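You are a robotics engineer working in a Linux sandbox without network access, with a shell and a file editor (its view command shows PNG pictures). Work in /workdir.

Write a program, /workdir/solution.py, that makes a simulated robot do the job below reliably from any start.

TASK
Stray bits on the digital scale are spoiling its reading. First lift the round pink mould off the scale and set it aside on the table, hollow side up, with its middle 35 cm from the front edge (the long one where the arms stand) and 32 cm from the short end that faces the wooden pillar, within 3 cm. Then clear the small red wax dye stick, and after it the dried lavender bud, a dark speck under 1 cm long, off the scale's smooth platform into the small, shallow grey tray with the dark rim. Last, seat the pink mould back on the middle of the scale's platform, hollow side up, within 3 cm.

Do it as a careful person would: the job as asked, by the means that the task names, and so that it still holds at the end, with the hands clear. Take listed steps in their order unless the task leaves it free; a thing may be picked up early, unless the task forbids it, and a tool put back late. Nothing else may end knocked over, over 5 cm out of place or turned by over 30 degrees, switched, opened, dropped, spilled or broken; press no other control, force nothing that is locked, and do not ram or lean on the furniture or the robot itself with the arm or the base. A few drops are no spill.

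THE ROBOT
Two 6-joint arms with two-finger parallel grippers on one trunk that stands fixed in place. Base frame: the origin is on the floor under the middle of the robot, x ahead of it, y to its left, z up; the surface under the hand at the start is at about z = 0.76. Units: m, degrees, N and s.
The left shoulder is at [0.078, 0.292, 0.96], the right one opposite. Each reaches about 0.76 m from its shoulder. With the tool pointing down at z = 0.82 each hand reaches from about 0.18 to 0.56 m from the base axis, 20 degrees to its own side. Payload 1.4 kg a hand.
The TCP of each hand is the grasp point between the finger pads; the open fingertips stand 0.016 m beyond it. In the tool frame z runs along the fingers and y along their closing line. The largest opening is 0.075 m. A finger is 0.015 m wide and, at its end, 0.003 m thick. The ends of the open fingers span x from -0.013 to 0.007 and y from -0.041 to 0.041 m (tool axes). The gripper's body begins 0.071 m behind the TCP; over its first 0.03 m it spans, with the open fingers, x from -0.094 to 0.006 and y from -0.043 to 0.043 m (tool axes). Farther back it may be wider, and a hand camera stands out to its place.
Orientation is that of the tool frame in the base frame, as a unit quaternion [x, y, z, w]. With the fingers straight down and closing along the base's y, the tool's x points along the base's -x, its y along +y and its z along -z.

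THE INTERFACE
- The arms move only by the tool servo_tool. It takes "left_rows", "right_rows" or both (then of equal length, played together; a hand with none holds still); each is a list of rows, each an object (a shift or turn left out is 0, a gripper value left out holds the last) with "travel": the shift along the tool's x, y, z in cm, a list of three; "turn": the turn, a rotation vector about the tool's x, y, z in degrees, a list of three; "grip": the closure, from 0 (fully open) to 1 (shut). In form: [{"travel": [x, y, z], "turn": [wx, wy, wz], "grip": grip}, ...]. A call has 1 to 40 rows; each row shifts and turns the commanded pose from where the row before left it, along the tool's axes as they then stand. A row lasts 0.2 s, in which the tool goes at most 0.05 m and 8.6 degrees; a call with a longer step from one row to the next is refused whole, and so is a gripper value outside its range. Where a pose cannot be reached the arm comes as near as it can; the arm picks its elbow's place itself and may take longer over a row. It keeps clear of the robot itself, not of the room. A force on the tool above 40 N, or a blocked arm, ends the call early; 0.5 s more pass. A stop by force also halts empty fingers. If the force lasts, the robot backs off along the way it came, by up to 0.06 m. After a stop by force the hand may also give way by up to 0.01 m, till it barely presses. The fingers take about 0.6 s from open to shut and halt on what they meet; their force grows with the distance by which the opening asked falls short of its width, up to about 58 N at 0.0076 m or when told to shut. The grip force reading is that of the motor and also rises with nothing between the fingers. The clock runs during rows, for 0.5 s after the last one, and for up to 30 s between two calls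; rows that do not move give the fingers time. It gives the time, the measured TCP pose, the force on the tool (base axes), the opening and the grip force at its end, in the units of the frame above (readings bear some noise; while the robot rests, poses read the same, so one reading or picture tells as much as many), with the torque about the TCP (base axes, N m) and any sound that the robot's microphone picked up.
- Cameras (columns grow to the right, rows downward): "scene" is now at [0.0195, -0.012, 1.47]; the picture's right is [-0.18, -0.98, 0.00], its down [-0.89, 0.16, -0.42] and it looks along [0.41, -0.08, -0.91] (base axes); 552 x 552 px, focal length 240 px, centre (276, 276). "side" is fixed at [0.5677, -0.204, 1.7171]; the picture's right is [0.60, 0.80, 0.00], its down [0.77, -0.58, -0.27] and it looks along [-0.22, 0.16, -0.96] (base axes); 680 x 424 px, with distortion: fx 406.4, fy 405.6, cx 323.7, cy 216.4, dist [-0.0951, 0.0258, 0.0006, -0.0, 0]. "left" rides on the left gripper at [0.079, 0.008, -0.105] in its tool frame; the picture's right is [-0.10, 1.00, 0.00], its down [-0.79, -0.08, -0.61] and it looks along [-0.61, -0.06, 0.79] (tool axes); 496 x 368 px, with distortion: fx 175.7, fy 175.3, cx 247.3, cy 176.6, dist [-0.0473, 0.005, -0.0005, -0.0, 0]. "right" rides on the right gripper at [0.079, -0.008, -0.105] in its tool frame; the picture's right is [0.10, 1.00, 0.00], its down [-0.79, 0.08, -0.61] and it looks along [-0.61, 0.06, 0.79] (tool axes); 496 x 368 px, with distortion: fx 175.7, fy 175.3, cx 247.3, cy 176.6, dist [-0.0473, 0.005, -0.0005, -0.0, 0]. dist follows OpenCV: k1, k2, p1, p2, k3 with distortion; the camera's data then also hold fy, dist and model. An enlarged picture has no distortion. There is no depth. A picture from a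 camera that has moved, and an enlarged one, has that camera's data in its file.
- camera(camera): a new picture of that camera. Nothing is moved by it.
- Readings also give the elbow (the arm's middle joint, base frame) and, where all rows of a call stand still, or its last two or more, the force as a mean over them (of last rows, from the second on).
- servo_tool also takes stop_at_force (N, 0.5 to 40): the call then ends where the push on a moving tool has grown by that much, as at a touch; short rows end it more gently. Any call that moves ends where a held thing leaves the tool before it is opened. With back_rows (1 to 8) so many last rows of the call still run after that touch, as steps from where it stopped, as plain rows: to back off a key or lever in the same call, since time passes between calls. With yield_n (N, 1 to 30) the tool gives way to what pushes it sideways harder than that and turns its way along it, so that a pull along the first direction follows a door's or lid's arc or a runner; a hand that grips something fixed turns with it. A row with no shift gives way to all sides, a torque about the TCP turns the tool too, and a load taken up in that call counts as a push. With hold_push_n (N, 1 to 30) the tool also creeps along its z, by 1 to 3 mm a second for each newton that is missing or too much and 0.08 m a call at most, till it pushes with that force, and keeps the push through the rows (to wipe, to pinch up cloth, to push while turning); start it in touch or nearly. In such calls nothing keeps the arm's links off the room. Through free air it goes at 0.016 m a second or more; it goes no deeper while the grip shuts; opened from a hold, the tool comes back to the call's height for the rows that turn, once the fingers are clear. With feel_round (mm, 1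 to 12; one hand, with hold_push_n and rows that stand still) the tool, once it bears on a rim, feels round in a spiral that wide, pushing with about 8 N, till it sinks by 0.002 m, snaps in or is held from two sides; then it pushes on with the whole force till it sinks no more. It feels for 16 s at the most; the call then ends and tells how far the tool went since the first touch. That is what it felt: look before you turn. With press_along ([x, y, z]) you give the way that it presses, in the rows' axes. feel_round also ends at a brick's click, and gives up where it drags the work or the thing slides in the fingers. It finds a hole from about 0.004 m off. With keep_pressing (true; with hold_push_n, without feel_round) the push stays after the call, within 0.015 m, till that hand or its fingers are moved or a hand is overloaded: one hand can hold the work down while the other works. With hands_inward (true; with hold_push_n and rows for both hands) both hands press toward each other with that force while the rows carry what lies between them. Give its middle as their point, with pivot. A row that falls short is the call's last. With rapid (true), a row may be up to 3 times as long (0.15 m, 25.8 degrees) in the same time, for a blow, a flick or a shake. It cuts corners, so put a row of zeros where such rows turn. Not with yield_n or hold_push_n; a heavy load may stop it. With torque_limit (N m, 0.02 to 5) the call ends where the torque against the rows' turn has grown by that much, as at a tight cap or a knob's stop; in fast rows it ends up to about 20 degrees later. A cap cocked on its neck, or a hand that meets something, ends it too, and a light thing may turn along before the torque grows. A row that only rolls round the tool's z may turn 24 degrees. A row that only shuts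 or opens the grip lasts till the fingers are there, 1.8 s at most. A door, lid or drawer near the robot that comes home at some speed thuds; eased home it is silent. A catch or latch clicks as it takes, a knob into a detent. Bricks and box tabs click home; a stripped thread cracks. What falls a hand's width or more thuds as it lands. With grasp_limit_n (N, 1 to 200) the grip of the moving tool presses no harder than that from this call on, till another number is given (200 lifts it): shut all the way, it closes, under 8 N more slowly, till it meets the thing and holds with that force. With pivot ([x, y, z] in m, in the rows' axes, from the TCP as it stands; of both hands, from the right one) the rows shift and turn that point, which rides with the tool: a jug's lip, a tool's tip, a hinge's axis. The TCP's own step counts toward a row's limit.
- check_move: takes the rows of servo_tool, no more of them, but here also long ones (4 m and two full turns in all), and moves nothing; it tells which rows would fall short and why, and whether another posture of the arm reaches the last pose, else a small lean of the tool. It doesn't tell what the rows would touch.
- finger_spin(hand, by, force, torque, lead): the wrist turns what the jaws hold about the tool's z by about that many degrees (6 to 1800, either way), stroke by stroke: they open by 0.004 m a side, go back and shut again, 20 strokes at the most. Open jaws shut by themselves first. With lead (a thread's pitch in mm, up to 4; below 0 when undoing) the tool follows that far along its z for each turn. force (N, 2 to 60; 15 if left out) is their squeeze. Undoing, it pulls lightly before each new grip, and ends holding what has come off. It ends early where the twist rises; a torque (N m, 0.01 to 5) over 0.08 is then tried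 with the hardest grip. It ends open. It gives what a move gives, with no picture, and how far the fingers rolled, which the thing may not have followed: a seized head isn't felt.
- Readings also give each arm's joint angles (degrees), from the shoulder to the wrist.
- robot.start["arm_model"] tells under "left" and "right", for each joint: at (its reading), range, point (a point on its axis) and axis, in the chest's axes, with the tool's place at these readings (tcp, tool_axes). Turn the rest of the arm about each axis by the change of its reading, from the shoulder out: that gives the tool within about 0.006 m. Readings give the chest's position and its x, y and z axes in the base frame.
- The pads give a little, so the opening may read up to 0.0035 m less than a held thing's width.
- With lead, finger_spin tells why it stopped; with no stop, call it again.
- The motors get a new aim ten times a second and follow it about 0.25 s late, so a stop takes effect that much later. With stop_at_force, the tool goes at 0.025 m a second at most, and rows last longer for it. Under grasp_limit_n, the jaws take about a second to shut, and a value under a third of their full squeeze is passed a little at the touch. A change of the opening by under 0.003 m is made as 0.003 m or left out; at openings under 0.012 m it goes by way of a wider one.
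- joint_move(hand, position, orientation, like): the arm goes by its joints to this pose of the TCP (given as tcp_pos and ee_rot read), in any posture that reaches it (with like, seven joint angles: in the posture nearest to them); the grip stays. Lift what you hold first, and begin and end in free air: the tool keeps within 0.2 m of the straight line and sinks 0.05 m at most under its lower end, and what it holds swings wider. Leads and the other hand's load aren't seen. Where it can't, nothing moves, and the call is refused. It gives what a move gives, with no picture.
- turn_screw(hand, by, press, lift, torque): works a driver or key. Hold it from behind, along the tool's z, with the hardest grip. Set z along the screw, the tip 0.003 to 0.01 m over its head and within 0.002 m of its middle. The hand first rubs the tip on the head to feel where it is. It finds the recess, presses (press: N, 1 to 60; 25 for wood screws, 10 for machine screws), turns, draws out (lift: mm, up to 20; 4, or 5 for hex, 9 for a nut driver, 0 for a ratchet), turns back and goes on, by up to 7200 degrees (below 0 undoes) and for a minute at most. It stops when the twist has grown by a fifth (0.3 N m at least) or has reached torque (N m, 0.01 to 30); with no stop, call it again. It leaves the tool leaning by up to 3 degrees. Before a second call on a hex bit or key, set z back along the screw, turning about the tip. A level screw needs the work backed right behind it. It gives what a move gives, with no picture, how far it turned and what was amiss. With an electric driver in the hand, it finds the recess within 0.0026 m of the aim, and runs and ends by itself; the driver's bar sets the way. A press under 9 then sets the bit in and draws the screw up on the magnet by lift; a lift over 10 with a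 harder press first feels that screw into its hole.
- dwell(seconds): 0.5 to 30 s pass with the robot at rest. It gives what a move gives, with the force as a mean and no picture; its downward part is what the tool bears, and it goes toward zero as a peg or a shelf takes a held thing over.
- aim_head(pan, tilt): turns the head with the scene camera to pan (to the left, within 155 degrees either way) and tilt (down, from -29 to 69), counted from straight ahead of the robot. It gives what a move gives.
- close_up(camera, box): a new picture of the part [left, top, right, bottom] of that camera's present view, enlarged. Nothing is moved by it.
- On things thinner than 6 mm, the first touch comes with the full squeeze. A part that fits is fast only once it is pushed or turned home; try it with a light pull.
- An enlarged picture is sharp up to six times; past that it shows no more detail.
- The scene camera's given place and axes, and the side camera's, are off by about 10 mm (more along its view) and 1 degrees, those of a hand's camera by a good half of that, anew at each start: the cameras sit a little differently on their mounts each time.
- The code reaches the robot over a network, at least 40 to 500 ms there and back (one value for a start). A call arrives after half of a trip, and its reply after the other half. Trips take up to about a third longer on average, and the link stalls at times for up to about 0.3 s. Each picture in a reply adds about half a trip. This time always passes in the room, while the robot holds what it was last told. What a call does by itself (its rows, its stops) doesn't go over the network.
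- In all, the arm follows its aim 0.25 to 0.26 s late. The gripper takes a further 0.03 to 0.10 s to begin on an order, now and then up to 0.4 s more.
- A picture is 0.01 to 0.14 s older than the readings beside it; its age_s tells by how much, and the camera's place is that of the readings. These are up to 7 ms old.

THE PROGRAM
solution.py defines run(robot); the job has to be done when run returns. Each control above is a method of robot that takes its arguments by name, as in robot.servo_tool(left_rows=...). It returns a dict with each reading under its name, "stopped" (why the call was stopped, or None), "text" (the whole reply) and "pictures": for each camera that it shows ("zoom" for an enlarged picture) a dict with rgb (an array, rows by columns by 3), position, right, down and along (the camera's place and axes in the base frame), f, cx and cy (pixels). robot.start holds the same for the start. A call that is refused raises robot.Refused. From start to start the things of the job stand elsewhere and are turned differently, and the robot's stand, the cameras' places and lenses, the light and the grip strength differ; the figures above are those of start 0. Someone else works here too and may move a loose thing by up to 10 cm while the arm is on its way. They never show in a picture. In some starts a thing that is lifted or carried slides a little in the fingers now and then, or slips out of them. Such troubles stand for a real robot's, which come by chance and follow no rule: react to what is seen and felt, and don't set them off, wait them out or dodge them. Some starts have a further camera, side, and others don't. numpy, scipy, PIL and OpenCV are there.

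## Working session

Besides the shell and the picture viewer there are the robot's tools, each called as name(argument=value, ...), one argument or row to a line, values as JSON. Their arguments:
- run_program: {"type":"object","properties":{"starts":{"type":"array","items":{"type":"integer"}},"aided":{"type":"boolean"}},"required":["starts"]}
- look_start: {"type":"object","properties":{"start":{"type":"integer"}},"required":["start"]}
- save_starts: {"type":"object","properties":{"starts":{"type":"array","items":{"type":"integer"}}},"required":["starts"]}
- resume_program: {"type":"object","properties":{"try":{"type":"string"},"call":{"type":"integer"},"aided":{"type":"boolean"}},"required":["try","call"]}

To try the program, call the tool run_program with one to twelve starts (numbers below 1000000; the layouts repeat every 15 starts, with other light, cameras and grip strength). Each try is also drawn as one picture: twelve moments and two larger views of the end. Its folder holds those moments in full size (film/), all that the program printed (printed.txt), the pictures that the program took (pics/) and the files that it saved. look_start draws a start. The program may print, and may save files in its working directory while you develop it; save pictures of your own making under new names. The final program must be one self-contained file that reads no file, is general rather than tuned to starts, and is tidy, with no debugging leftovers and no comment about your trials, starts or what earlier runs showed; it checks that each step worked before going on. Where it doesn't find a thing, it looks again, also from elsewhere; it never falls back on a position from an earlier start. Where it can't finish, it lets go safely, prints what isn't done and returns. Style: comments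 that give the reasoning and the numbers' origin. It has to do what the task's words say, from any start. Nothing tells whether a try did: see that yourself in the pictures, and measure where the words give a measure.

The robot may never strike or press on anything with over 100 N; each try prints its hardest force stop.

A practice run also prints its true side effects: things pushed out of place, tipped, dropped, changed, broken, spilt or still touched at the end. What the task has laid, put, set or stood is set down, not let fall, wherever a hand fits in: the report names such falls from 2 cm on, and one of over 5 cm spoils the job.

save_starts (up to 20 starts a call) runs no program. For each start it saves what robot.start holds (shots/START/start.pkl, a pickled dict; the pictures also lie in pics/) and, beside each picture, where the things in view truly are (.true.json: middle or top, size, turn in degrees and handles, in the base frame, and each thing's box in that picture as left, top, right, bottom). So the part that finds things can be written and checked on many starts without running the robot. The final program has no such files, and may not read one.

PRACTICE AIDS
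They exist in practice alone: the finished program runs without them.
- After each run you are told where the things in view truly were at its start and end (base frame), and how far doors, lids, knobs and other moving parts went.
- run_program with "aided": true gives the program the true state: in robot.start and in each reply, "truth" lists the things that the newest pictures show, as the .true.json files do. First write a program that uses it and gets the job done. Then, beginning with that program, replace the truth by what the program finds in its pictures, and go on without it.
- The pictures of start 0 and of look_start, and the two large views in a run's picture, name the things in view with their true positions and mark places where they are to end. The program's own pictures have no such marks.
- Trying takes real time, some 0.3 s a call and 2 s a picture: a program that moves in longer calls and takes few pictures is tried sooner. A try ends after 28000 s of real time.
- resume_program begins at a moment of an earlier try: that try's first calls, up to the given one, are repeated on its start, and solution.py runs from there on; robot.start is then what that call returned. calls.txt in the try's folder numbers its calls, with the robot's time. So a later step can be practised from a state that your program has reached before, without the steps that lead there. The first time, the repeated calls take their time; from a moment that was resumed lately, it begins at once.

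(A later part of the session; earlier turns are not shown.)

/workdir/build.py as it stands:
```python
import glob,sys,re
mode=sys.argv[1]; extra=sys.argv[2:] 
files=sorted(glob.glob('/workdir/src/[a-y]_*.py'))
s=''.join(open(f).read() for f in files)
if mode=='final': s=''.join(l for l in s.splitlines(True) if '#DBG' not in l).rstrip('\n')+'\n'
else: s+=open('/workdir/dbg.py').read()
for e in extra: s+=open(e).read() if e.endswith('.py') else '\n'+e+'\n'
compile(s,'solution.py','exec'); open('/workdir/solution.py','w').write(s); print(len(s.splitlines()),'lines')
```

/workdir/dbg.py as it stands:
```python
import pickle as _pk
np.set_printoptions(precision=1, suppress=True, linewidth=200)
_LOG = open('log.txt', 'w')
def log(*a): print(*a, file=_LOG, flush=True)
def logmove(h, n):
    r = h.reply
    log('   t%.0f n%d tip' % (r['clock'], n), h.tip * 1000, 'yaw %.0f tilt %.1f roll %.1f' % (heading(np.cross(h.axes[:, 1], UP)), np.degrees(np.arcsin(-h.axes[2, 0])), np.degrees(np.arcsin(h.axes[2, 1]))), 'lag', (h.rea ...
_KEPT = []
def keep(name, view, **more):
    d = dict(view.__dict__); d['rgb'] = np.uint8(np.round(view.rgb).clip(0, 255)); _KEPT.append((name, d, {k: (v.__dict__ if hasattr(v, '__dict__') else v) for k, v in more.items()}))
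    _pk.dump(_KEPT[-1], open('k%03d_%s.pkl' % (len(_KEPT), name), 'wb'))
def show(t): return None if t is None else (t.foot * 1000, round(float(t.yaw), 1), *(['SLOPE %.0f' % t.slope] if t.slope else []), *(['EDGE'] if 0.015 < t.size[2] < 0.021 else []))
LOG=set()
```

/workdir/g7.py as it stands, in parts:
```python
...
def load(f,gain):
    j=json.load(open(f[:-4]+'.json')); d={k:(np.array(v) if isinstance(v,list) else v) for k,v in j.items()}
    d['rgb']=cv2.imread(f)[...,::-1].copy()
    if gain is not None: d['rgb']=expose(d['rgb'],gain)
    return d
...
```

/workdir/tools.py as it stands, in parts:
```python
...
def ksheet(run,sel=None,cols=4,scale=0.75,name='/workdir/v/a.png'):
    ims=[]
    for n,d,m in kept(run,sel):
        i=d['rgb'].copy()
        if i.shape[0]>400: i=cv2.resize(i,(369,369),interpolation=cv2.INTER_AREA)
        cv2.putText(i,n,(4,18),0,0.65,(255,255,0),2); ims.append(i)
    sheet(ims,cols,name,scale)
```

```bash
cd /workdir && sed -n 1,380p src/e_job.py
```

```text
# ---------------------------------------------------------------------------- the job

@dataclass
class Stance:
    """A pose of the hand, as for facing()."""
    tip: np.ndarray
    yaw: float
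    tilt: float

    @property
    def axes(self):
        return facing(self.yaw, self.tilt)

    def moved(self, forward=0.0, up=0.0):
        return Stance(self.tip + about_z(self.yaw) @ [forward, 0, up], self.yaw, self.tilt)


@dataclass
class Grip:
    """How a thing is taken between the fingers."""
    gap: float                  # the opening on the way down
    release: float              # the opening that lets it go
    tip_height: float           # of the fingertips over its underside
    contact_height: float       # of its widest part over the fingertips
    force: float
    held: tuple                 # the openings that are read with it in the fingers

    def stance(self, foot, yaw, tilt):
        """The pose with the pads centred on the thing, so that it hangs level. A pad is 11 mm
        wide at its end, and its forward edge flares by 42 degrees."""
        lean, up = np.radians(tilt), self.contact_height
        front = min(up / max(np.tan(lean), 1e-3),
                    0.011 * np.cos(lean) + (up - 0.011 * np.sin(lean)) * np.tan(np.radians(42) - lean))
        return Stance(foot, yaw, tilt).moved(-(front - up * np.tan(lean)) / 2, self.tip_height)


# The silicone gives by several millimetres; the bud reads about 2 mm and empty fingers 0.
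GRIPS = {"mould": Grip(FULL_GAP, FULL_GAP, 0.006, 0.009, 20, (0.010, 0.0735)),
         "stick": Grip(0.042, 0.028, 0.002, 0.005, 20, (0.006, 0.030)),
         "bud": Grip(0.020, 0.012, 0.0, 0.0015, 10, (0.0008, 0.010))}

# The mould leaves 1 mm a side between the open fingers. They come down this far behind its
# middle, where it is narrower, and then slide forward along its round sides.
RUN_UP = 0.022

# A leaning mould is taken with the hand tilted forward and levelled by tilting it back. At this
# angle either way, the camera or the gripper's body is still 3 cm above the fingertips.
MOST_TILT = 27

# Beside the table's end and turned away, the right arm hides nothing from the scene camera.
PARK = Stance(np.array([0.205, -0.45, 0.915]), -30, 0)
LEFT_PARK = np.array([0.30, 0.45, 0.945])

# Room under the empty hand, and under a load: twice the 10 mm that the hand may hang low.
# Loads go no higher than that, so that one that slips does not fall far.
ROOM_EMPTY, ROOM_LOADED = 0.035, 0.020


class Job:
    def __init__(self, robot):
        self.robot = robot
        self.hand = Hand(robot)
        self.scene = Camera(robot, "scene", 179)
        self.scene_fix = ()                   # the turn and shift that correct its pose
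        self.scale = None
        self.front = None                     # the table's front edge: its inward normal and offset
        self.spot = None                      # where the mould is to be set aside
        self.things = {}                      # by name, where each was last seen
        self.lost = set()                     # the names of those that the last look did not show
        self.marks = None                     # specks on the table that were there from the start
        self.holding = None                   # the name of what is in the fingers
        self.taken = None                     # the stance in which it was taken
        self.load = np.zeros((0, 3))          # its outline, in tool axes from the tip
        self.failed = []                      # stances that have not led to a grip since the last one
        self.mould_upright = True
        self.bud_released = False             # whether it was last let go in the tray

    # ------------------------------------------------------------------------ looking

    def scene_view(self, middle, reach):
        whole = View(self.scene.whole, *self.scene_fix)
        return View(self.scene.enlarge(whole.project(cube(middle, reach))), *self.scene_fix)

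    def locate_scale(self, pan):
        """Turn the head, find the scale, and correct the scene camera so that the scale stands
        level on the table. Returns whether it is in view."""
        self.robot.aim_head(pan=pan, tilt=62)
        self.robot.dwell(seconds=0.5)
        self.scene.refresh()
        self.scene_fix, self.marks = (), None
        whole = View(self.scene.whole)
        rough = search_scale(self.scene_view(whole.hit(whole.centre, TABLE), 0.27))
        if rough is None:
            return False
        guess = Scale(rough.middle, heading(rough.axes[:, 0]))
        fit = refit_scale(self.scene_view(guess.foot, 0.135), guess, guess.middle, 2) or rough
        self.scale = Scale(fit.middle, heading(fit.axes[:, 0]))
        turn = about_z(self.scale.yaw) @ fit.axes.T
        self.scene_fix = (turn, self.scale.middle - turn @ fit.middle)
        log('scale', fit.support, fit.middle * 1000, self.scale.yaw) #DBG
        return True

    def ground(self, point):
        """The height of what lies under a point."""
        if self.scale.off_platform(point) < 0:
            return PLATFORM
        if "tray" in self.things and self.things["tray"].outside(point) < -0.004:
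            return TRAY_FLOOR
        return TABLE

    def grounded(self, view, thing):
        """A thing's distance is known less well than its bearing, so slide it along the line of
        sight until it stands on the platform, in the tray or on the table."""
        if thing is None:
            return None
        pixel = view.project(thing.foot + UP * thing.size[2] / 2)
        places = [at_height(view.hit(pixel, z + thing.overhang + thing.size[2] / 2), z) for z in LEVELS]
        # One whose middle seems to be just past the platform's edge may still lie on the platform.
        possible = [place for place in places if thing.slope or self.ground(place) == place[2]
                    or place[2] == PLATFORM and self.scale.off_platform(place) < 0.01] or places[-1:]
        nearest = min(possible, key=lambda place: abs(place[2] - thing.bottom))
        return replace(thing, foot=nearest + UP * thing.overhang)

    def specks(self, view, middle, reach):
        """Specks that lie on open ground at the height of middle."""
        solid = [thing for name, thing in self.things.items() if name in ("mould", "stick")]
        return [speck for speck in find_specks(view, middle, reach)
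                if self.ground(speck.foot) == middle[2]
                and (middle[2] == PLATFORM or self.scale.outside(speck.foot) > 0)
                and all(thing.outside(speck.foot) > 0 for thing in solid)
                and all(apart(speck.foot, mark.foot) > 0.008 for mark in self.marks or [])]

    def spot_in(self, view, name, near, reach):
        """The named thing as one picture shows it, or None."""
        if name == "tray":
            return find_tray(view, near, reach, self.scale, self.things.get("tray"))
        if name == "bud":
            return next(iter(self.specks(view, near, reach)), None)
        mould = find_mould(view, near, self.scale)
        if name == "stick":
            return find_stick(view, near, self.scale, mould)
        # Seen from low down, the stick may lie in front of the mould and merge with it.
        return mould or find_mould(view, near, self.scale, self.things.get("stick"))

    def note(self, name, view, seen):
        """Keep what a picture shows of a thing. One that it does not show may well be where it
        was, so the hand still keeps clear of that place."""
        if seen is None:
            self.lost.add(name)
            return
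        self.lost.discard(name)
        self.things[name] = seen if name in ("tray", "bud") else self.grounded(view, seen)
        if name == "mould":
            self.mould_upright = seen.slope > 0 or hollow_shade(view, seen) < 0.85

    def survey(self):
        """Take the hand out of the way and find everything anew with the scene camera."""
        self.park()
        middle = self.scale.world([0.02, -0.13, 0])
        wide = self.scene_view(middle, 0.29)
        fit = refit_scale(wide, self.scale, self.scale.middle, 2) or search_scale(wide)   # it is loose, too
        if fit is not None:
            self.scale = Scale(wide.hit(wide.project(fit.middle), PLATFORM), heading(fit.axes[:, 0]))
        close = self.scene_view(self.scale.foot, 0.135)
        keep('wide', wide); keep('close', close) #DBG
        for name, near in (("tray", middle), ("mould", self.scale.middle), ("stick", self.scale.middle)):
            self.note(name, wide, self.spot_in(wide, name, near, 0.3))
        on_table = self.specks(wide, middle, 0.26)
        if self.marks is None:
            self.marks, on_table = on_table, []
        bud = self.spot_in(close, "bud", self.scale.middle, 0.125)
        if bud is None and "tray" in self.things:
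            floor = at_height(self.things["tray"].foot, TRAY_FLOOR)
            bud = self.spot_in(self.scene_view(floor, 0.06), "bud", floor, 0.065)
            keep('trayz', self.scene_view(floor, 0.06)) #DBG
        self.note("bud", wide, bud or next(iter(on_table), None))
        log('SURVEY', {name: show(thing) for name, thing in self.things.items()}, 'marks', len(self.marks), 'LOST ' + str(self.lost) if self.lost else '') #DBG
        return wide

    def inspect(self, name, reach):
        """Find a thing with the hand camera where it was last seen, give or take reach."""
        hand, known = self.hand, self.things[name]
        picture = hand.picture(cube(known.foot, reach + known.size[0] / 2))
        seen = self.spot_in(hand.view(picture), name, known.foot, reach + 0.012)
        keep(name, hand.view(picture), known=known) #DBG
        log('  inspect', name, show(seen), 'was', show(known)) #DBG
        if seen is None or name in ("tray", "bud"):
            return seen
        # Its apparent size tells how high the hand really is.
        rise = self.ground(seen.foot) - seen.foot[2]
        if abs(rise) < (0.015 if name == "mould" else 0.008) and not seen.slope:
            hand.learn_height(rise, 0.0015 if name == "mould" else 0.0025)
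            seen = self.spot_in(hand.view(picture), name, known.foot, reach) or seen
        return self.grounded(hand.view(picture), seen)

    def watch_neighbours(self, name):
        """The stick or the bud may have been moved into the fingers' way."""
        middle = at_height(self.things[name].foot, self.ground(self.things[name].foot))
        others = [other for other in ("stick", "bud") if other != name and other in self.things
                  and self.ground(self.things[other].foot) == middle[2]]
        if name != "bud" and others:
            view = self.hand.view(self.hand.picture(cube(middle, 0.1)))
            keep('around', view) #DBG
            for other in others:
                seen = self.grounded(view, self.spot_in(view, other, middle, 0.12))
                log('  neighbour', other, show(seen), 'was', show(self.things[other])) #DBG
                self.things[other] = seen or self.things[other]

    def search(self, name):
        """Look with the hand camera, from two sides each, where the scene camera may miss a
        thing: where it last was, in the tray, and on and around the scale."""
        known = [self.things[other].foot for other in (name, "tray") if other in self.things]
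        around = self.scale.world([[x, y, 0] for x, y in (
            (0, 0), (0, -0.17), (0.12, -0.07), (-0.12, -0.07), (0.07, -0.3), (-0.07, -0.3),
            (0.12, 0.05), (-0.12, 0.05), (0, 0.16))])
        for place in [*known, *around]:
            for off in (60, -60):
                # The fingers go a little past the place, so that they do not hide it.
                stance = Stance(at_height(place, PLATFORM + 0.06), self.swing(place) + off, 0).moved(0.02)
                stance.tilt = self.least_tilt(stance.tip, stance.yaw)
                if stance.tilt is None:
                    continue
                self.travel(stance)
                view = self.hand.view(self.hand.picture(cube(at_height(place, TABLE), 0.07)))
                keep('search', view) #DBG
                for height in LEVELS if name == "bud" else (TABLE,):
                    seen = self.spot_in(view, name, at_height(place, height), 0.08)
                    log(' search', name, show(seen)) #DBG
                    if seen is not None:
                        return self.note(name, view, seen)

    # ------------------------------------------------------------------------ moving about

    def obstacles(self, *but):
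        return [self.scale] + [thing for name, thing in self.things.items() if name not in but]

    def swing(self, point):
        """The heading in which the arm stretches out to a point."""
        return heading(point - self.hand.linkage.point[0])

    def twist(self, point, yaw):
        """How far the wrist is rolled for that heading at a point."""
        return abs(wrapped(yaw - self.swing(point)))

    def stretch(self, point):
        return apart(point, self.hand.linkage.point[0])

    def least_tilt(self, tip, yaw, tilt=0):
        """The arm reaches farther the more its fingers lean outward."""
        return next((t for t in range(tilt, 45, 3) if self.hand.reaches(tip, facing(yaw, t))), None)

    def waypoints(self):
        """A grid on the table around the scale, clear of the shoulder and 8 cm inside the front edge."""
        grid = self.scale.world(np.mgrid[-0.195:0.16:0.03, -0.39:0.1:0.03, :1].reshape(3, -1).T)
        inward, edge = self.front
        return [point for point in grid if self.stretch(point) > 0.28 and point @ inward > edge + 0.08]

    def route(self, start, end):
        """The corners of the way for a load. One that slips over flat, bare ground lands as it
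        hangs, but an edge or another thing may tip it over, and the panel has buttons. So a
        centimetre over any of these counts as much as a detour of 12 cm."""
        radius = self.things[self.holding].size[0] / 2 + 0.008
        # No farther out than its ends, for the arm's reach and the clutter at the table's back.
        limit = max(self.stretch(start), self.stretch(end))
        nodes = np.array([start, end, *(point for point in self.waypoints() if self.stretch(point) < limit)])
        points = np.linspace(nodes[:, None], nodes[None], 30)
        risk = 1.0 * ((self.scale.off_platform(points) > -0.015) & (self.scale.outside(points) < radius))
        risk += self.scale.panel.outside(points) < radius
        for name, weight in (("stick", 1), ("mould", 1), ("tray", 0.3)):    # the tray is low and broad
            if name in self.things and name != self.holding and self.things[name].outside(end) > 0:
                risk += weight * (self.things[name].outside(points) < radius)
        length = np.linalg.norm((points[-1] - points[0])[..., :2], axis=-1)
        # Each leg costs 3 cm, which keeps the corners few.
        cost = length * (1 + 12 * risk.mean(axis=0)) + 0.03
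        before = dijkstra(cost, indices=1, return_predecessors=True)[1]
        way = [0]
        while way[-1] != 1:
            way.append(before[way[-1]])
        log(' route', *[(node - self.scale.middle)[:2] * 1000 for node in nodes[way]]) #DBG
        return nodes[way]

    def travel(self, stance):
        """Go to a stance, or as low over it as leaves room, over all that stands in the way."""
        hand = self.hand
        shape = np.vstack([hand_shape(hand.gap), self.load if self.holding else np.zeros(3)])
        room = ROOM_LOADED if self.holding else ROOM_EMPTY
        corners = np.array([hand.tip, stance.tip])
        if self.holding and apart(*corners) > 0.08:
            corners = self.route(*corners)
        run = np.r_[0, np.cumsum(np.linalg.norm(np.diff(corners, axis=0), axis=1) + 1e-6)]
        # Headings count from the arm's own, so that the wrist never rolls the long way round.
        leans = [(wrapped(yaw_of(hand.axes) - self.swing(hand.tip)), tilt_of(hand.axes)),
                 (wrapped(stance.yaw - self.swing(stance.tip)), stance.tilt)]
        # A pose every 2 cm or 5.5 degrees, so that each is one row.
        count = int(max(run[-1] / 0.02, abs(leans[1][0] - leans[0][0]) / 5.5)) + 2
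        stops, leans = np.linspace(0, run[-1], count), np.linspace(*leans, count)
        tips = np.column_stack([np.interp(stops, run, values) for values in corners.T])
        turns = [facing(self.swing(tip) + off, tilt) for tip, (off, tilt) in zip(tips, leans)]
        for tip, axes in zip(tips[1:-1], turns[1:-1]):
            tip[0] += hand.cramp(tip, axes)
        for tip, axes in zip(tips, turns):
            points = tip + shape @ axes.T
            tops = np.max([np.where(thing.outside(points) < 0.012, thing.top, TABLE)
                           for thing in self.obstacles(self.holding)], axis=0)
            tip[2] += max(0, np.max(tops + room - points[:, 2]))
        # Climb and sink by 15 mm a step at most.
        distance = np.abs(np.subtract.outer(np.arange(count), np.arange(count)))
        tips[:, 2] = np.max(tips[:, 2] - 0.015 * distance, axis=1)
        log(' travel', tips[0] * 1000, tips[-1] * 1000, 'yaw %.0f tilt %.0f' % (stance.yaw, stance.tilt), 'top %.0f' % (1000 * tips[:, 2].max())) #DBG
        hand.lift(tips[0, 2])
        hand.go(zip(tips[1:], turns[1:]), 0.026)

    def room(self, name, stance, gap):
        """The least room that the hand has beside other things when it is at the named one."""
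        on_platform = stance.tip[2] >= PLATFORM
        things = [thing for thing in self.obstacles(name) if not (on_platform and thing is self.scale)]
        return min(clearance(stance.moved(-back).tip, stance.axes, gap, things)
                   for back in ((0, RUN_UP / 2, RUN_UP) if name == "mould" else (0,)))

    def choose(self, name, options, gap, hover, least=0):
        """The best of the options for a stance at a thing: one that the arm reaches, also from
        hover above, with little more than the least tilt and with room for the hand. An option
        holds a cost, the thing's place, a heading and perhaps a least tilt of its own."""
        best = (np.inf, None)
        for cost, foot, yaw, *own in sorted(options, key=lambda option: option[0]):
            if cost >= best[0]:
                break
            first = max([least, *own])
            tilt = self.least_tilt(foot + UP * hover, yaw, first)
            if tilt is None or self.holding == "mould" and tilt > first + 3:
                continue
            stance = GRIPS[name].stance(foot, yaw, tilt)
            # A degree of tilt costs 1. Each millimetre that the room falls short of 8 costs 5, and
            # 20 more below 3, which is the hand's precision. What has failed is not tried first again.
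            missing = np.maximum(0, np.array([0.008, 0.003]) - self.room(name, stance, gap))
            cramp = self.hand.cramp(stance.moved(-RUN_UP * (name == "mould")).tip, stance.axes)
            repeats = sum(apart(other.tip, stance.tip) < 0.015 and abs(wrapped(other.yaw - yaw)) < 20
                          for other in self.failed)
            cost += tilt - first + missing @ [5000, 20000] + 5000 * cramp + 60 * repeats
            if cost < best[0]:
                best = (cost, stance)
        if best[1] is None:
            raise Trouble(f"the arm does not reach the place for the {name}")
        log(' choose', name, 'cost %.0f' % best[0], best[1].tip * 1000, 'yaw %.0f' % best[1].yaw, best[1].tilt) #DBG
        return best[1]

    # ------------------------------------------------------------------------ getting ready

    def park_left(self):
        tip, axes = read_pose(self.robot.start, "left")
        self.robot.servo_tool(left_rows=rows_between((tip, axes), (LEFT_PARK, axes), 0.03)[:40])

    def calibrate_fingers(self):
        """The fingertips are seen against the table 9 cm ahead of them, which must be bare."""
        self.hand.set_gap(FULL_GAP)
        places = [np.array([x, y, 0.9]) for x in (0.22, 0.29, 0.36) for y in (-0.32, -0.24, -0.16)]

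        def clutter(tip):
            behind = tip + np.array([[x, y, 0] for x in (0.05, 0.09, 0.13) for y in (-0.08, 0.08)])
            return -min(min(thing.outside(behind).min(), 0.05) for thing in self.obstacles())

        for tip in sorted(places, key=clutter)[:4]:
            self.travel(Stance(tip, 0, 0))
            if self.hand.find_own_tips():
                return
        raise Trouble("the hand camera does not show the fingertips")

    def calibrate_arm(self):
        """Look at the scale from its panel's end in one posture after another, learn the arm's
        error from each picture, and yield it. These pictures also show the table's front edge;
        the robot's base can overhang that, so some are taken low and from far in."""
        for x, y, z, yaw, tilt in ((-0.045, -0.07, 0.07, 90, 8), (-0.02, -0.05, 0.08, 65, 16),
                                   (0.045, -0.075, 0.055, 95, 22), (0.0, -0.09, 0.05, 110, 20),
                                   (0.08, -0.1, 0.04, 100, 26), (-0.05, -0.09, 0.05, 75, 10)):
            tip, yaw = self.scale.middle + about_z(self.scale.yaw) @ [x, y, z], self.scale.yaw + yaw
            tilt = self.least_tilt(tip, yaw, tilt)
            if tilt is None:
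                continue
            self.travel(Stance(tip, yaw, tilt))
```

```bash
cd /workdir && sed -n 381,724p src/e_job.py; cat src/y_main.py
```

```text
            picture = self.hand.picture()
            keep('calib', self.hand.view(picture)) #DBG
            if self.hand.learn_from_scale(picture, self.scale):
                yield self.hand.view(picture)

    def find_short_end(self, view):
        """The table's end that faces the pillar, which stands to the robot's right. If the scene
        camera's view shows under 25 cm of it, the hand camera looks from nearer. Stray beige
        things make up to 8 cm of seeming edge."""
        beyond_scale = self.scale.middle - [0, self.scale.size[1] * 2 / 3, 0]
        lookouts = [Stance(np.array([0.38, y, 0.95]), 0, 0) for y in (-0.36, -0.26)]
        best = TableEdge()
        while True:
            end = find_table_edge(view, beyond_scale, -90, range(-15, 16), self.obstacles())
            best = max(best, end, key=lambda edge: edge.length)
            if best.length > 0.25 or not lookouts:
                break
            self.travel(lookouts.pop(0))
            view = self.hand.view(self.hand.picture())
            keep('end', view) #DBG
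        if best.length < 0.1:
            raise Trouble("the table's short end is not to be seen")
        return best

    def find_front(self, inward, views, more_views):
        """The front edge's place in the direction inward. Its direction is known, so 4 cm of it do."""
        places = []
        for number, view in enumerate(chain(views, more_views), 1):
            edge = find_table_edge(view, self.scale.middle, heading(-inward), [0], self.obstacles())
            places += [edge.point @ inward] if edge.length > 0.04 else []
            if places and number >= len(views):
                return np.median(places)
        raise Trouble("the hand camera does not show the table's front edge")

    def prepare(self):
        """Clear the view, find everything, calibrate the arm and measure out the mould's place."""
        self.park_left()
        self.hand.go([(PARK.tip, PARK.axes)], 0.03)
        if not any(self.locate_scale(pan) for pan in (-10, -25, 10, -40)):
            raise Trouble("the scale is not to be seen")
        wide = self.survey()
        self.calibrate_fingers()
        looks = self.calibrate_arm()
        views = list(islice(looks, 3))
        if not views:
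            raise Trouble("the hand camera does not show the scale")
        end = self.find_short_end(wide)
        inward = np.cross(UP, end.normal)
        front = self.find_front(inward, views, looks)
        self.front = (inward, front)
        corner = inward * front + end.normal * (end.point @ end.normal)
        self.spot = at_height(corner + inward * FROM_FRONT - end.normal * FROM_END, TABLE)
        log('SPOT from scale', (self.spot - self.scale.middle) * 1000) #DBG

    # ------------------------------------------------------------------------ taking and placing

    def headings(self, name, thing):
        """Options for the hand at a thing. The mould is best taken in the arm's own direction,
        in which moves forward and down cause no sideways lag, and the long things across their
        width; the jaws turn them the rest of the way. A leaning mould fits between the fingers
        only across its slope."""
        if name == "mould" and thing.slope:
            return [(abs(off) * 2 + price, thing.foot, thing.downhill + side + off, tilt)
                    for side, price, tilt in ((180, 0, min(int(thing.slope), MOST_TILT)), (0, 15, 0))
                    for off in (0, -8, 8, -16, 16)]
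        if name == "mould":
            return [(abs(off) / 3, thing.foot, self.swing(thing.foot) + off) for off in range(-90, 91, 15)]
        limit, price = (30, 1.0) if name == "stick" else (75, 0.4)
        return [(abs(off) * price + self.twist(thing.foot, yaw + off) / 15, thing.foot, yaw + off)
                for yaw in (thing.yaw, thing.yaw + 180) for off in range(-limit, limit + 1, 15)]

    def approach(self, name, least_tilt):
        """Bring the open fingers to just above a thing, looking at it from high and from low. If
        it or a neighbour has been moved, plan anew. Returns the stance for gripping it."""
        hand, grip = self.hand, GRIPS[name]
        back = RUN_UP if name == "mould" else 0
        for _ in range(4):
            planned = self.things[name]
            stance = self.choose(name, self.headings(name, planned), grip.gap, 0.045, least_tilt)
            room = self.room(name, stance, grip.gap)
            self.failed.append(stance)                              # until the grip holds
            self.travel(stance.moved(-back, 0.04))
            hand.set_gap(grip.gap)
            for reach in (0.1, 0.02):
                seen = self.inspect(name, reach)
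                if seen is None:
                    raise Trouble(f"the {name} is not where it was")
                self.things[name] = seen
                turned = wrapped(2 * (seen.yaw - planned.yaw)) / 2 if name == "stick" or seen.slope else 0
                aligned = grip.stance(seen.foot, stance.yaw + turned, stance.tilt)
                self.watch_neighbours(name)
                crowded = self.room(name, aligned, grip.gap) < min(0.005, room - 0.003)
                tipped = bool(seen.slope) != bool(planned.slope)
                if apart(seen.foot, planned.foot) > 0.02 or abs(turned) > 15 or tipped or crowded:
                    break
                if reach == 0.02:
                    return aligned
                hand.lower(at_height(aligned.moved(-back).tip, seen.top + 0.009), aligned.axes)
        raise Trouble(f"the {name} keeps moving")

    def sink(self, stance):
        """Bring the open fingers down beside a thing."""
        if self.hand.lower(stance.tip, stance.axes) and self.hand.tip[2] > stance.tip[2] + 0.006:
            raise Trouble("a finger has landed on something")

    def close_on(self, name, stance):
        hand, thing = self.hand, self.things[name]
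        hand.squeeze(GRIPS[name].force)
        self.holding, self.taken = name, stance
        outline = thing.world(np.zeros((1, 3)) if name == "bud" else rounded_shape(thing.size)[::5])
        self.load = (outline - hand.tip) @ hand.axes
        self.check_hold()
        self.failed = []

    def has_hold(self):
        """Fingers that have lost their load press with no force until they have shut."""
        if self.holding is None:
            return False
        low, high = GRIPS[self.holding].held
        return low < self.hand.gap < high and self.hand.force > 2

    def check_hold(self):
        if not self.has_hold():
            raise Trouble(f"the {self.holding} is not in the fingers")

    def set_down(self, stance):
        """Lower the load until the ground bears it, let go and rise clear."""
        hand, name = self.hand, self.holding
        self.check_hold()
        # What was taken leaning may still hang askew, and so lower.
        hang = -np.min(self.load @ stance.axes[2])
        stance = stance.moved(up=max(0, self.ground(stance.tip) + hang - stance.tip[2]))
        borne = hand.lower(stance.tip, stance.axes, beyond=0.012)
        log(' set down', borne, (hand.tip - stance.tip) * 1000) #DBG
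        hand.set_gap(max(GRIPS[name].release, min(hand.gap + 0.009, FULL_GAP)))
        middle = hand.tip + hand.axes @ self.load.mean(axis=0)
        self.things[name] = Thing(at_height(middle, self.ground(middle)), stance.yaw, self.things[name].size)
        self.holding = None
        if name == "mould":
            hand.nudge(stance.moved(-RUN_UP, 0.015).tip - stance.tip)
        hand.lift(stance.tip[2] + 0.03)

    def take_mould(self, least_tilt):
        """Returns the mould as it lay, and the stance in which it was taken."""
        hand, grip = self.hand, GRIPS["mould"]
        stance = self.approach("mould", least_tilt)
        self.sink(stance.moved(-RUN_UP, 0.002))
        seen = self.inspect("mould", 0.02)
        if seen is None or apart(seen.foot, self.things["mould"].foot) > 0.008:
            raise Trouble("the mould is not where it was")
        self.things["mould"], stance = seen, grip.stance(seen.foot, stance.yaw, stance.tilt)
        hand.creep(stance.moved(-RUN_UP).tip, stance.axes, (0.006, 0.0007, 0.005))
        hand.creep(stance.tip, stance.axes, (0.002, 0.001, 0.003))
        self.close_on("mould", stance)
        return seen, stance

    def open_places(self):
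        """Options for laying the mould on bare table near where it is."""
        return [(100 * apart(point, self.things["mould"].foot) + abs(off) / 3, point, self.swing(point) + off)
                for point in self.waypoints() for off in (0, -30, 30)
                if all(thing.outside(point) > 0.07 for thing in self.obstacles("mould"))]

    def topple_mould(self):
        """One that has come to stand on its rim is taken by its two faces, at its top 25 mm. It
        is stood on bare table and tipped over onto its underside."""
        hand, mould = self.hand, self.things["mould"]
        top = at_height(mould.world([-0.024, 0, MOULD[2] / 2]), max(mould.top - 0.031, PLATFORM))
        stance = self.choose("mould", [(0, top, mould.downhill + side) for side in (90, -90)], 0.06, 0.06)
        self.travel(stance.moved(up=0.06))
        hand.set_gap(0.06)
        self.sink(stance)
        self.close_on("mould", stance)
        # It comes to lie half its width and half its thickness from where it stood.
        hollow = about_z(mould.downhill - stance.yaw)[:, 0]
        options = [(cost, point + about_z(yaw) @ hollow * 0.048 + UP * (top[2] - mould.bottom), yaw)
                   for cost, point, yaw in self.open_places()]
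        final = self.choose("mould", options, FULL_GAP, 0.03, stance.tilt)
        self.travel(final)
        self.check_hold()
        hand.lower(final.tip, final.axes, beyond=0.012)
        hand.set_gap(FULL_GAP)
        self.holding = None
        hand.nudge(about_z(final.yaw) @ hollow * -0.055)
        hand.lift(final.tip[2] + 0.04)

    def move_mould(self, place):
        if self.things["mould"].slope > 42:
            return self.topple_mould()
        # It stays level only if the hand keeps its tilt, so that must do for both ends of the way.
        options = self.headings("mould", Thing(place, 0, MOULD))
        mould, stance = self.take_mould(self.choose("mould", options, FULL_GAP, 0.04).tilt)
        tilt = stance.tilt
        if mould.slope:
            # The hand can tilt back only near the shoulder, so it is first laid flat there.
            tilt += mould.slope * np.cos(np.radians(mould.downhill - stance.yaw))
            tilt = int(np.clip(tilt, -MOST_TILT, MOST_TILT))
            options = self.open_places()
        final = replace(self.choose("mould", options, FULL_GAP, 0.03, tilt), tilt=tilt)
        self.travel(final)
        self.set_down(final)

    def into_tray(self, name, options, tilt):
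        """Carry the load over the tray, look where the tray is now, and set the load down."""
        for _ in range(4):
            planned = self.things["tray"]
            stance = self.choose(name, options(planned), GRIPS[name].release, 0.035, tilt)
            # From farther on and higher up, the fingers hide less of it.
            for lookout in (stance.moved(up=0.025), stance.moved(0.04, 0.045)):
                self.travel(lookout)
                self.check_hold()
                seen = self.inspect("tray", 0.07)
                if seen is not None:
                    break
            else:
                raise Trouble("the tray is not where it was")
            self.things["tray"] = seen
            if name == "bud":
                self.things["stick"] = self.inspect("stick", 0.05) or self.things["stick"]
            if apart(seen.foot, planned.foot) < 0.015 and abs(wrapped(2 * (seen.yaw - planned.yaw))) < 30:
                close_by = [option for option in options(seen) if abs(wrapped(option[2] - stance.yaw)) < 20]
                stance = self.choose(name, close_by, GRIPS[name].release, 0.02, stance.tilt)
                if apart(self.hand.tip, stance.tip) > 0.012:
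                    self.travel(stance.moved(up=0.025))
                self.hand.creep(at_height(stance.tip, self.hand.tip[2]), stance.axes, (0.003, 0.002, 0.008))
                return self.set_down(stance)
        raise Trouble("the tray keeps moving")

    def clear_stick(self):
        hand = self.hand

        def places(tray):
            """Lengthwise, a little toward the corner farthest from the robot: that leaves room
            for the bud where the scene camera can see it."""
            local = tray.local(self.hand.linkage.point[0])
            foot = at_height(tray.world(-np.sign(local) * [0.006, 0.005, 0]), TRAY_FLOOR)
            return [(self.twist(foot, yaw) / 10, foot, yaw) for yaw in (tray.yaw, tray.yaw + 180)]

        least = self.choose("stick", places(self.things["tray"]), GRIPS["stick"].release, 0.04).tilt
        stance = self.approach("stick", least)
        hand.creep(at_height(stance.tip, hand.tip[2]), stance.axes, (0.003, 0.002, 0.006))
        # The fingers pass over the bud if it lies where they shut.
        bud = self.things.get("bud")
        if bud and min(clearance(stance.tip, stance.axes, gap, [bud]) for gap in (0.02, 0.03, 0.04)) < 0.004:
            stance = stance.moved(up=BUD[2])
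        self.sink(stance)
        self.close_on("stick", stance)
        self.into_tray("stick", places, stance.tilt)

    def clear_bud(self):
        hand, grip = self.hand, GRIPS["bud"]

        def places(tray):
            """Wherever in the tray the bud and the fingers have the most room."""
            spots = tray.world([[x, y, TRAY_FLOOR - TABLE] for x in np.linspace(-0.033, 0.033, 12)
                                for y in np.linspace(-0.018, 0.018, 10)])
            room = -tray.outside(spots) - (TRAY[0] - TRAY_INSIDE[0]) / 2
            room = np.minimum(room, self.things["stick"].outside(spots))
            return [(3000 * (room.max() - room[i]) + self.twist(spots[i], yaw) / 15, spots[i], yaw)
                    for i in np.argsort(-room)[:4] for yaw in tray.yaw + np.arange(0, 360, 90)]

        stance = self.approach("bud", 3)
        for _ in range(3):
            hand.creep(at_height(stance.tip, hand.tip[2]), stance.axes, (0.0015, 0.0015, 0.006))
            # The bud is 3 mm high, so the fingertips must rest on the ground as they shut.
            resting = hand.lower(stance.tip, stance.axes, beyond=0.012, lean=0.004)
            if not resting or hand.tip[2] > stance.tip[2] + 0.008:
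                raise Trouble("the fingers do not find the ground at the bud")
            hand.learn_height(stance.tip[2] - hand.tip[2], 0.0007)
            seen = self.inspect("bud", 0.015)
            if seen is None:                                        # hidden by a finger
                break
            self.things["bud"], stance = seen, grip.stance(seen.foot, stance.yaw, stance.tilt)
            miss = (stance.tip - hand.tip) @ about_z(stance.yaw)
            log(' bud miss', miss * 1000) #DBG
            if abs(miss[0]) < 0.003 and abs(miss[1]) < 0.005:
                break
            hand.lift(stance.tip[2] + 0.018)
        self.bud_released = False
        self.close_on("bud", stance)
        self.into_tray("bud", places, 3)
        self.bud_released = True

    def let_go(self):
        """After trouble: put back what is still held, and open the fingers."""
        try:
            if self.has_hold():
                self.travel(self.taken)
                self.set_down(self.taken)
        except (Trouble, self.robot.Refused) as trouble:
            print(f"While putting the {self.holding} back: {trouble}.")
        self.holding = None
        self.hand.set_gap(min(self.hand.gap + 0.012, FULL_GAP))
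        self.hand.lift(min(self.hand.tip[2] + 0.035, PLATFORM + 0.06))

    def park(self):
        if np.linalg.norm(self.hand.tip - PARK.tip) > 0.04:
            self.travel(PARK)

    def withdraw(self):
        """Leave the hand empty and clear of everything."""
        try:
            if self.holding:
                self.let_go()
            if self.scale:
                self.park()
        except (Trouble, self.robot.Refused) as trouble:
            print(f"The hand is not parked, as {trouble}.")

    # ------------------------------------------------------------------------ the steps

    def mould_at(self, place, attempt):
        """It is set down again if it is over 15 mm off, which is half of what is allowed. After
        two tries, 22 mm will do."""
        if not self.mould_upright:
            raise Trouble("the mould lies hollow side down")
        foot = self.things["mould"].foot
        return foot[2] == place[2] and apart(foot, place) < (0.015 if attempt < 2 else 0.022)

    def in_tray(self, name):
        thing = self.things[name]
        ends = thing.world([[way * thing.size[0] / 2, 0, 0] for way in (-1, 1)])
        return self.things["tray"].outside(ends).max() < -0.002

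    def carry_out(self, needs, done, act):
        """Act and look until a step is done. Each new try starts from where things are then."""
        for attempt in range(9):
            for name in needs:
                if name in self.lost:
                    self.search(name)
                if name in self.lost:
                    if name == "bud" and self.bud_released:
                        return print("The bud was let go in the tray and is nowhere else to be seen.")
                    raise Trouble(f"the {name} is not to be found")
            if done(attempt):
                return
            if attempt < 8:
                try:
                    act()
                except (Trouble, self.robot.Refused) as trouble:
                    print(f"Looking again, as {trouble}.")
                    log('TROUBLE', trouble) #DBG
                    self.let_go()
                self.survey()
        raise Trouble("eight tries were not enough")


def run(robot):
    job = Job(robot)
    # Each step: its name, the things that it needs in sight, when it is done, and how to do it.
    steps = [("set the mould aside", ["mould"],
              lambda attempt: job.mould_at(job.spot, attempt),
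              lambda: job.move_mould(job.spot)),
             ("clear the stick into the tray", ["tray", "stick"],
              lambda _: job.in_tray("stick"), job.clear_stick),
             ("clear the bud into the tray", ["tray", "bud"],
              lambda _: job.in_tray("bud"), job.clear_bud),
             ("seat the mould on the scale", ["mould"],
              lambda attempt: job.mould_at(job.scale.middle, attempt),
              lambda: job.move_mould(job.scale.middle)),
             ("see that stick and bud have stayed in the tray", ["tray", "stick", "bud"],
              lambda _: job.in_tray("stick") and job.in_tray("bud"),
              lambda: job.clear_bud() if job.in_tray("stick") else job.clear_stick())]
    try:
        job.prepare()
        while steps:
            log('==', steps[0][0]) #DBG
            job.carry_out(*steps[0][1:])
            steps.pop(0)
        print("All is done.")
    except (Trouble, robot.Refused) as trouble:
        print(f"Giving up, as {trouble}. Not done: {'; '.join(step[0] for step in steps)}.")
        log('GIVEUP', trouble) #DBG
    job.withdraw()
```

```bash
cd /workdir && cat > z1.py <<'E'
import pickle,glob,numpy as np
R=[]
for f in sorted(glob.glob('shots/*/start.pkl')):
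    s=pickle.load(open(f,'rb'))
    r=[int(f.split('/')[1])]
    for c in ('scene','right','left'):
        rgb=s['pictures'][c]['rgb']
        r+= [np.percentile(rgb.mean(axis=2),75), np.mean(rgb.min(axis=2)>=248)]
    R.append(r)
R=np.array(R); np.set_printoptions(suppress=True,precision=2,linewidth=150)
print(len(R))
for i,c in enumerate(('scene','right','left')):
    print(c,np.percentile(R[:,1+2*i],[0,2,10,50,90,98,100]),np.percentile(R[:,2+2*i],[50,90,98,100]))
    o=np.argsort(-R[:,2+2*i])[:6]; print(R[o][:,[0,1+2*i,2+2*i]].tolist())
E
python z1.py; ls runs/035_start1003 | head -40
```

```text
175
scene [140.   154.33 162.47 178.   193.53 205.23 214.33] [0.   0.04 0.05 0.06]
[[1052.0, 212.66666666666666, 0.058499396135265704], [1029.0, 192.0, 0.05760344465448435], [1086.0, 214.33333333333334, 0.05535536126864104], [1099.0, 197.0, 0.0547547784078975], [1125.0, 196.33333333333334, 0.05425921550094518], [1111.0, 201.33333333333334, 0.052618278722957365]]
right [ 73.33 169.33 182.4  200.33 224.33 238.68 241.33] [0.01 0.05 0.12 0.18]
[[1092.0, 241.33333333333334, 0.18493053120617112], [1021.0, 238.33333333333334, 0.17465813464235624], [1056.0, 239.0, 0.15246975806451613], [5.0, 241.33333333333334, 0.12919113779803645], [1029.0, 235.66666666666666, 0.10172137973352034], [1096.0, 224.33333333333334, 0.10062565743338009]]
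left [149.   167.35 183.33 202.33 223.07 239.52 250.33] [0.   0.03 0.08 0.2 ]
[[1001.0, 250.33333333333334, 0.200484309256662], [1156.0, 249.66666666666666, 0.16595809957924262], [1002.0, 243.66666666666666, 0.09029847475455821], [1127.0, 240.0, 0.0755555312061711], [1042.0, 235.33333333333334, 0.07449815918653577], [1020.0, 239.0, 0.07079461781206171]]
calls.txt
film
film.png
k001_wide.pkl
k002_close.pkl
k003_calib.pkl
k004_calib.pkl
k005_calib.pkl
k006_calib.pkl
k007_mould.pkl
k008_around.pkl
k009_mould.pkl
k010_around.pkl
k011_mould.pkl
k012_wide.pkl
k013_close.pkl
k014_stick.pkl
k015_around.pkl
k016_stick.pkl
k017_around.pkl
k018_tray.pkl
k019_wide.pkl
k020_close.pkl
k021_bud.pkl
k022_bud.pkl
k023_bud.pkl
k024_tray.pkl
k025_stick.pkl
k026_wide.pkl
k027_close.pkl
k028_trayz.pkl
k029_mould.pkl
k030_mould.pkl
k031_mould.pkl
k032_wide.pkl
k033_close.pkl
k034_trayz.pkl
log.txt
pics
printed.txt
```

```bash
cd /workdir && cat tools.py | head -60 && python -c "
from tools import *
ksheet('035_start1003','calib',2,0.8)
"
```

```text
import pickle, json, numpy as np, cv2
def load(s): return pickle.load(open(f'/workdir/shots/{s}/start.pkl','rb'))
def truth(s):
    out={}
    for c in ['scene','side','left','right']:
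        try: t=json.load(open(f'/workdir/shots/{s}/pics/000_{c}.true.json'))
        except: continue
        for th in t['things']:
            k=th['name']+('_top' if 'top' in th else '')
            th=dict(th); th.pop('box',None)
            out.setdefault(k,[])
            if th not in out[k]: out[k].append(th)
    return out
def sheet(ims,cols,name,scale=1):
    h=max(i.shape[0] for i in ims); w=max(i.shape[1] for i in ims)
    rows=(len(ims)+cols-1)//cols
    S=np.zeros((rows*h,cols*w,3),np.uint8)
    for k,i in enumerate(ims):
        if i.ndim==2: i=np.dstack([i]*3)
        S[k//cols*h:k//cols*h+i.shape[0],k%cols*w:k%cols*w+i.shape[1]]=i
    if scale!=1: S=cv2.resize(S,None,fx=scale,fy=scale,interpolation=cv2.INTER_AREA if scale<1 else cv2.INTER_CUBIC)
    cv2.imwrite(name,S[:,:,::-1])
import glob,os
def rd(f): return cv2.imread(f)[:,:,::-1].copy()
def pic(f):
    d=json.load(open(f[:-4]+'.json')); d={k:(np.array(v) if isinstance(v,list) else v) for k,v in d.items()}; d['rgb']=rd(f); return d
def runsheet(run,name,cols=3,sel=None,scale=1):
    fs=[f for f in sorted(glob.glob(f'/workdir/runs/{run}/pics/*.png')) if not os.path.basename(f).startswith('000')]
    if sel is not None: fs=[fs[i] for i in sel] if not isinstance(sel,slice) else fs[sel]
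    ims=[]
    for f in fs:
        i=rd(f); cv2.putText(i,os.path.basename(f)[:-4],(4,16),0,0.55,(255,255,0),2); ims.append(i)
    sheet(ims,cols,name,scale)
def data(run): return pickle.load(open(f'/workdir/runs/{run}/data.pkl','rb'))
def projn(p,X):
    d=np.asarray(X)-p['position']; z=d@p['along']
    return np.stack([p['cx']+p['f']*(d@p['right'])/z,p['cy']+p['f']*(d@p['down'])/z],-1)
def ortho(p,o,eu,ev,nu,nv):
    U,V=np.meshgrid(np.arange(nu),np.arange(nv))
    X=np.asarray(o)+U[...,None]*np.asarray(eu)+V[...,None]*np.asarray(ev)
    uv=projn(p,X).astype(np.float32)
    return cv2.remap(p['rgb'],uv[...,0],uv[...,1],cv2.INTER_CUBIC)
def kept(run,sel=None):
    out=[]
    for f in sorted(glob.glob(f'/workdir/runs/{run}/k[0-9]*.pkl')):
        n=os.path.basename(f)[1:-4]
        if sel is None or any(x in n for x in sel): out.append((n,)+pickle.load(open(f,'rb'))[1:])
    return out
def ksheet(run,sel=None,cols=4,scale=0.75,name='/workdir/v/a.png'):
    ims=[]
    for n,d,m in kept(run,sel):
        i=d['rgb'].copy()
        if i.shape[0]>400: i=cv2.resize(i,(369,369),interpolation=cv2.INTER_AREA)
        cv2.putText(i,n,(4,18),0,0.65,(255,255,0),2); ims.append(i)
    sheet(ims,cols,name,scale)
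```

```bash
cd /workdir && python -c "
from tools import *
ksheet('035_start1003',['calib'],2,1.0)
"
```

```text
(no output)
```

View /workdir/v/a.png

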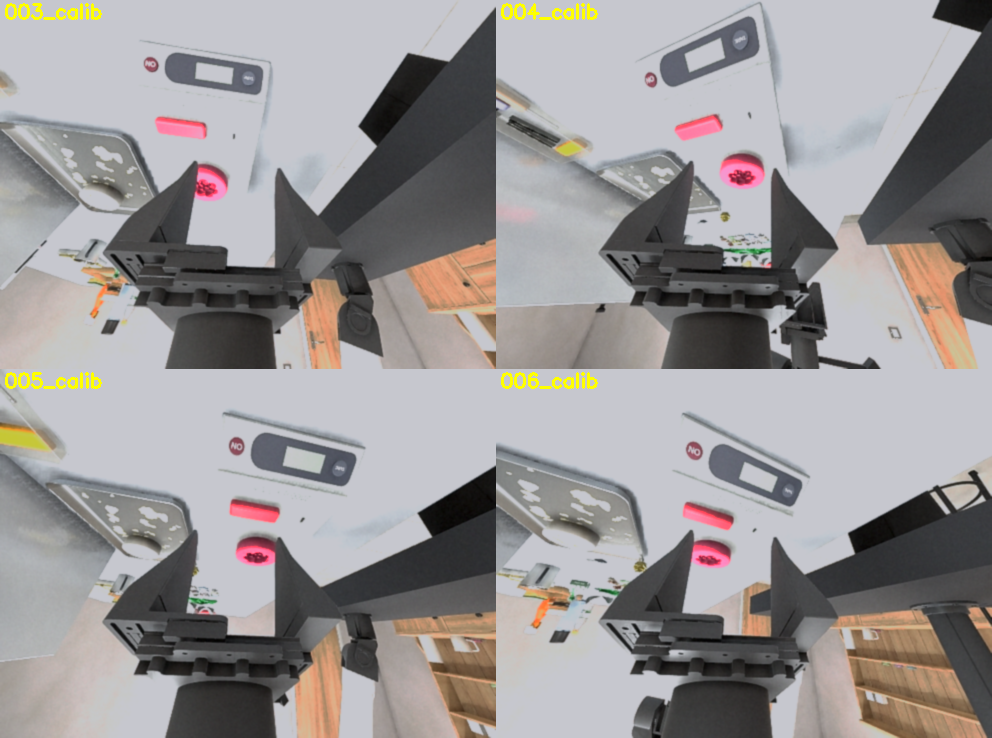

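```bash
cd /workdir && cat reg2.py | head -50; cat rep.py | head -30; python build.py dev && cp -r src src_v7 && time python reg2.py reg_d.pkl '01[2-9]*' '02[01]*' 2>&1 | tail -5; python rep.py reg_d.pkl reg_c.pkl | cut -c1-220 | head -40
```

```text
from reg import *
def go2(a):
    run,n,d,m=a; scale=scale_of(run); view=mkview(d)
    near=m['known']['foot'] if 'known' in m else scale.middle
    mould=find_mould(view,near,scale); stick=find_stick(view,near,scale,mould) if 'mould' not in n else None
    return (run,n),([None if t is None else np.r_[t.foot*1000,t.slope] for t in (mould,stick)],near*1000)
if __name__=='__main__':
    jobs=[(os.path.basename(r),*k) for p in sys.argv[2:] for r in sorted(glob.glob('runs/'+p)) for k in kept(os.path.basename(r),['wide','mould','stick','around'])]
    cv2.setNumThreads(1)
    with Pool(2) as p: res=dict(p.map(go2,jobs,chunksize=8))
    pickle.dump(res,open(sys.argv[1],'wb')); print(len(res))
import pickle,numpy as np,sys
np.set_printoptions(precision=0,suppress=True)
r=pickle.load(open(sys.argv[1],'rb')); old=pickle.load(open(sys.argv[2],'rb')) if len(sys.argv)>2 else {}
for (run,n),((m,s),near) in r.items():
    bad=[]
    if (run,n) in old:
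        for x,y in zip((m,s),old[(run,n)][0]):
            if (x is None)!=(y is None) or x is not None and np.abs(x-y).max()>1: bad.append(('was',y))
    else:
        if 'mould' in n and (m is None or np.linalg.norm((m[:3]-near)[:2])>20): bad.append('M')
        if 'stick' in n and (s is None or np.linalg.norm((s[:3]-near)[:2])>20): bad.append('S')
        if 'wide' in n and (s is None or m is None): bad.append('W')
        if m is not None and m[3]>0: bad.append('L')
    if bad: print(run,n,bad,m,s,near)
1871 lines
1335
014_start20 042_mould [('was', array([473., -50., 782.,  60.]))] [473. -52. 784.  43.] None [470. -40. 760.]
014_start20 047_mould [('was', array([472., -50., 783.,  59.]))] [473. -52. 784.  43.] None [470. -39. 760.]
016_start7 018_mould [('was', array([298., 143., 789.,  72.]))] [292. 144. 790.  92.] None [298. 143. 788.]
018_start0 023_around [('was', array([543., -62., 762.,   0.]))] None [439.  73. 802.   0.] [412. 128. 801.]
020_start0 022_stick [('was', array([538., -61., 764.,   0.]))] None [431. 112. 803.   0.] [431. 111. 801.]
021_start2 027_mould [('was', array([295., 130., 785.,  55.]))] [294. 130. 785.  36.] None [294. 130. 780.]
021_start2 030_mould [('was', array([295., 130., 784.,  51.]))] [295. 130. 784.  35.] None [299. 130. 781.]
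021_start2 034_mould [('was', array([295., 130., 785.,  58.]))] [294. 130. 785.  34.] None [294. 130. 780.]
021_start2 037_mould [('was', array([297., 129., 785.,  55.]))] [297. 129. 784.  35.] None [300. 130. 781.]
021_start3 024_wide [('was', array([245.,  60., 775.,  68.]))] [474. -67. 761.   0.] [254.  59. 772.   0.] [341. 123. 801.]
021_start3 026_stick [('was', None)] None [238.  57. 766.  48.] [259.  60. 760.]
021_start3 027_wide [('was', array([246.,  60., 775.,  68.]))] [474. -67. 761.   0.] [254.  59. 773.   0.] [341. 123. 801.]
021_start3 029_stick [('was', None)] None [236.  57. 764.  48.] [259.  60. 760.]
021_start3 030_wide [('was', array([245.,  60., 775.,  68.]))] [474. -67. 761.   0.] [254.  59. 772.   0.] [341. 123. 801.]
021_start3 032_stick [('was', None)] None [235.  57. 761.  48.] [259.  60. 760.]
021_start3 033_wide [('was', array([245.,  60., 775.,  68.]))] [474. -67. 761.   0.] [254.  59. 773.   0.] [341. 123. 801.]
021_start3 035_stick [('was', None)] None [235.  57. 762.  48.] [259.  60. 760.]
021_start3 036_wide [('was', array([245.,  60., 775.,  68.]))] [474. -67. 761.   0.] [254.  59. 773.   0.] [341. 123. 801.]
021_start3 038_stick [('was', None)] None [236.  58. 762.  48.] [259.  60. 760.]
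021_start3 039_wide [('was', array([246.,  60., 775.,  68.]))] [474. -67. 762.   0.] [254.  59. 772.   0.] [341. 123. 801.]
021_start3 041_stick [('was', None)] None [237.  58. 765.  48.] [259.  60. 760.]
021_start3 044_stick [('was', None)] None [237.  57. 764.  48.] [259.  60. 760.]
021_start3 045_wide [('was', array([245.,  60., 776.,  68.]))] [474. -67. 761.   0.] [254.  59. 773.   0.] [341. 123. 801.]
021_start6 022_stick [('was', array([483., -53., 768.,   0.]))] None [370. 153. 805.   0.] [369. 154. 801.]
real	6m33.558s
user	11m47.303s
sys	0m11.091s
```

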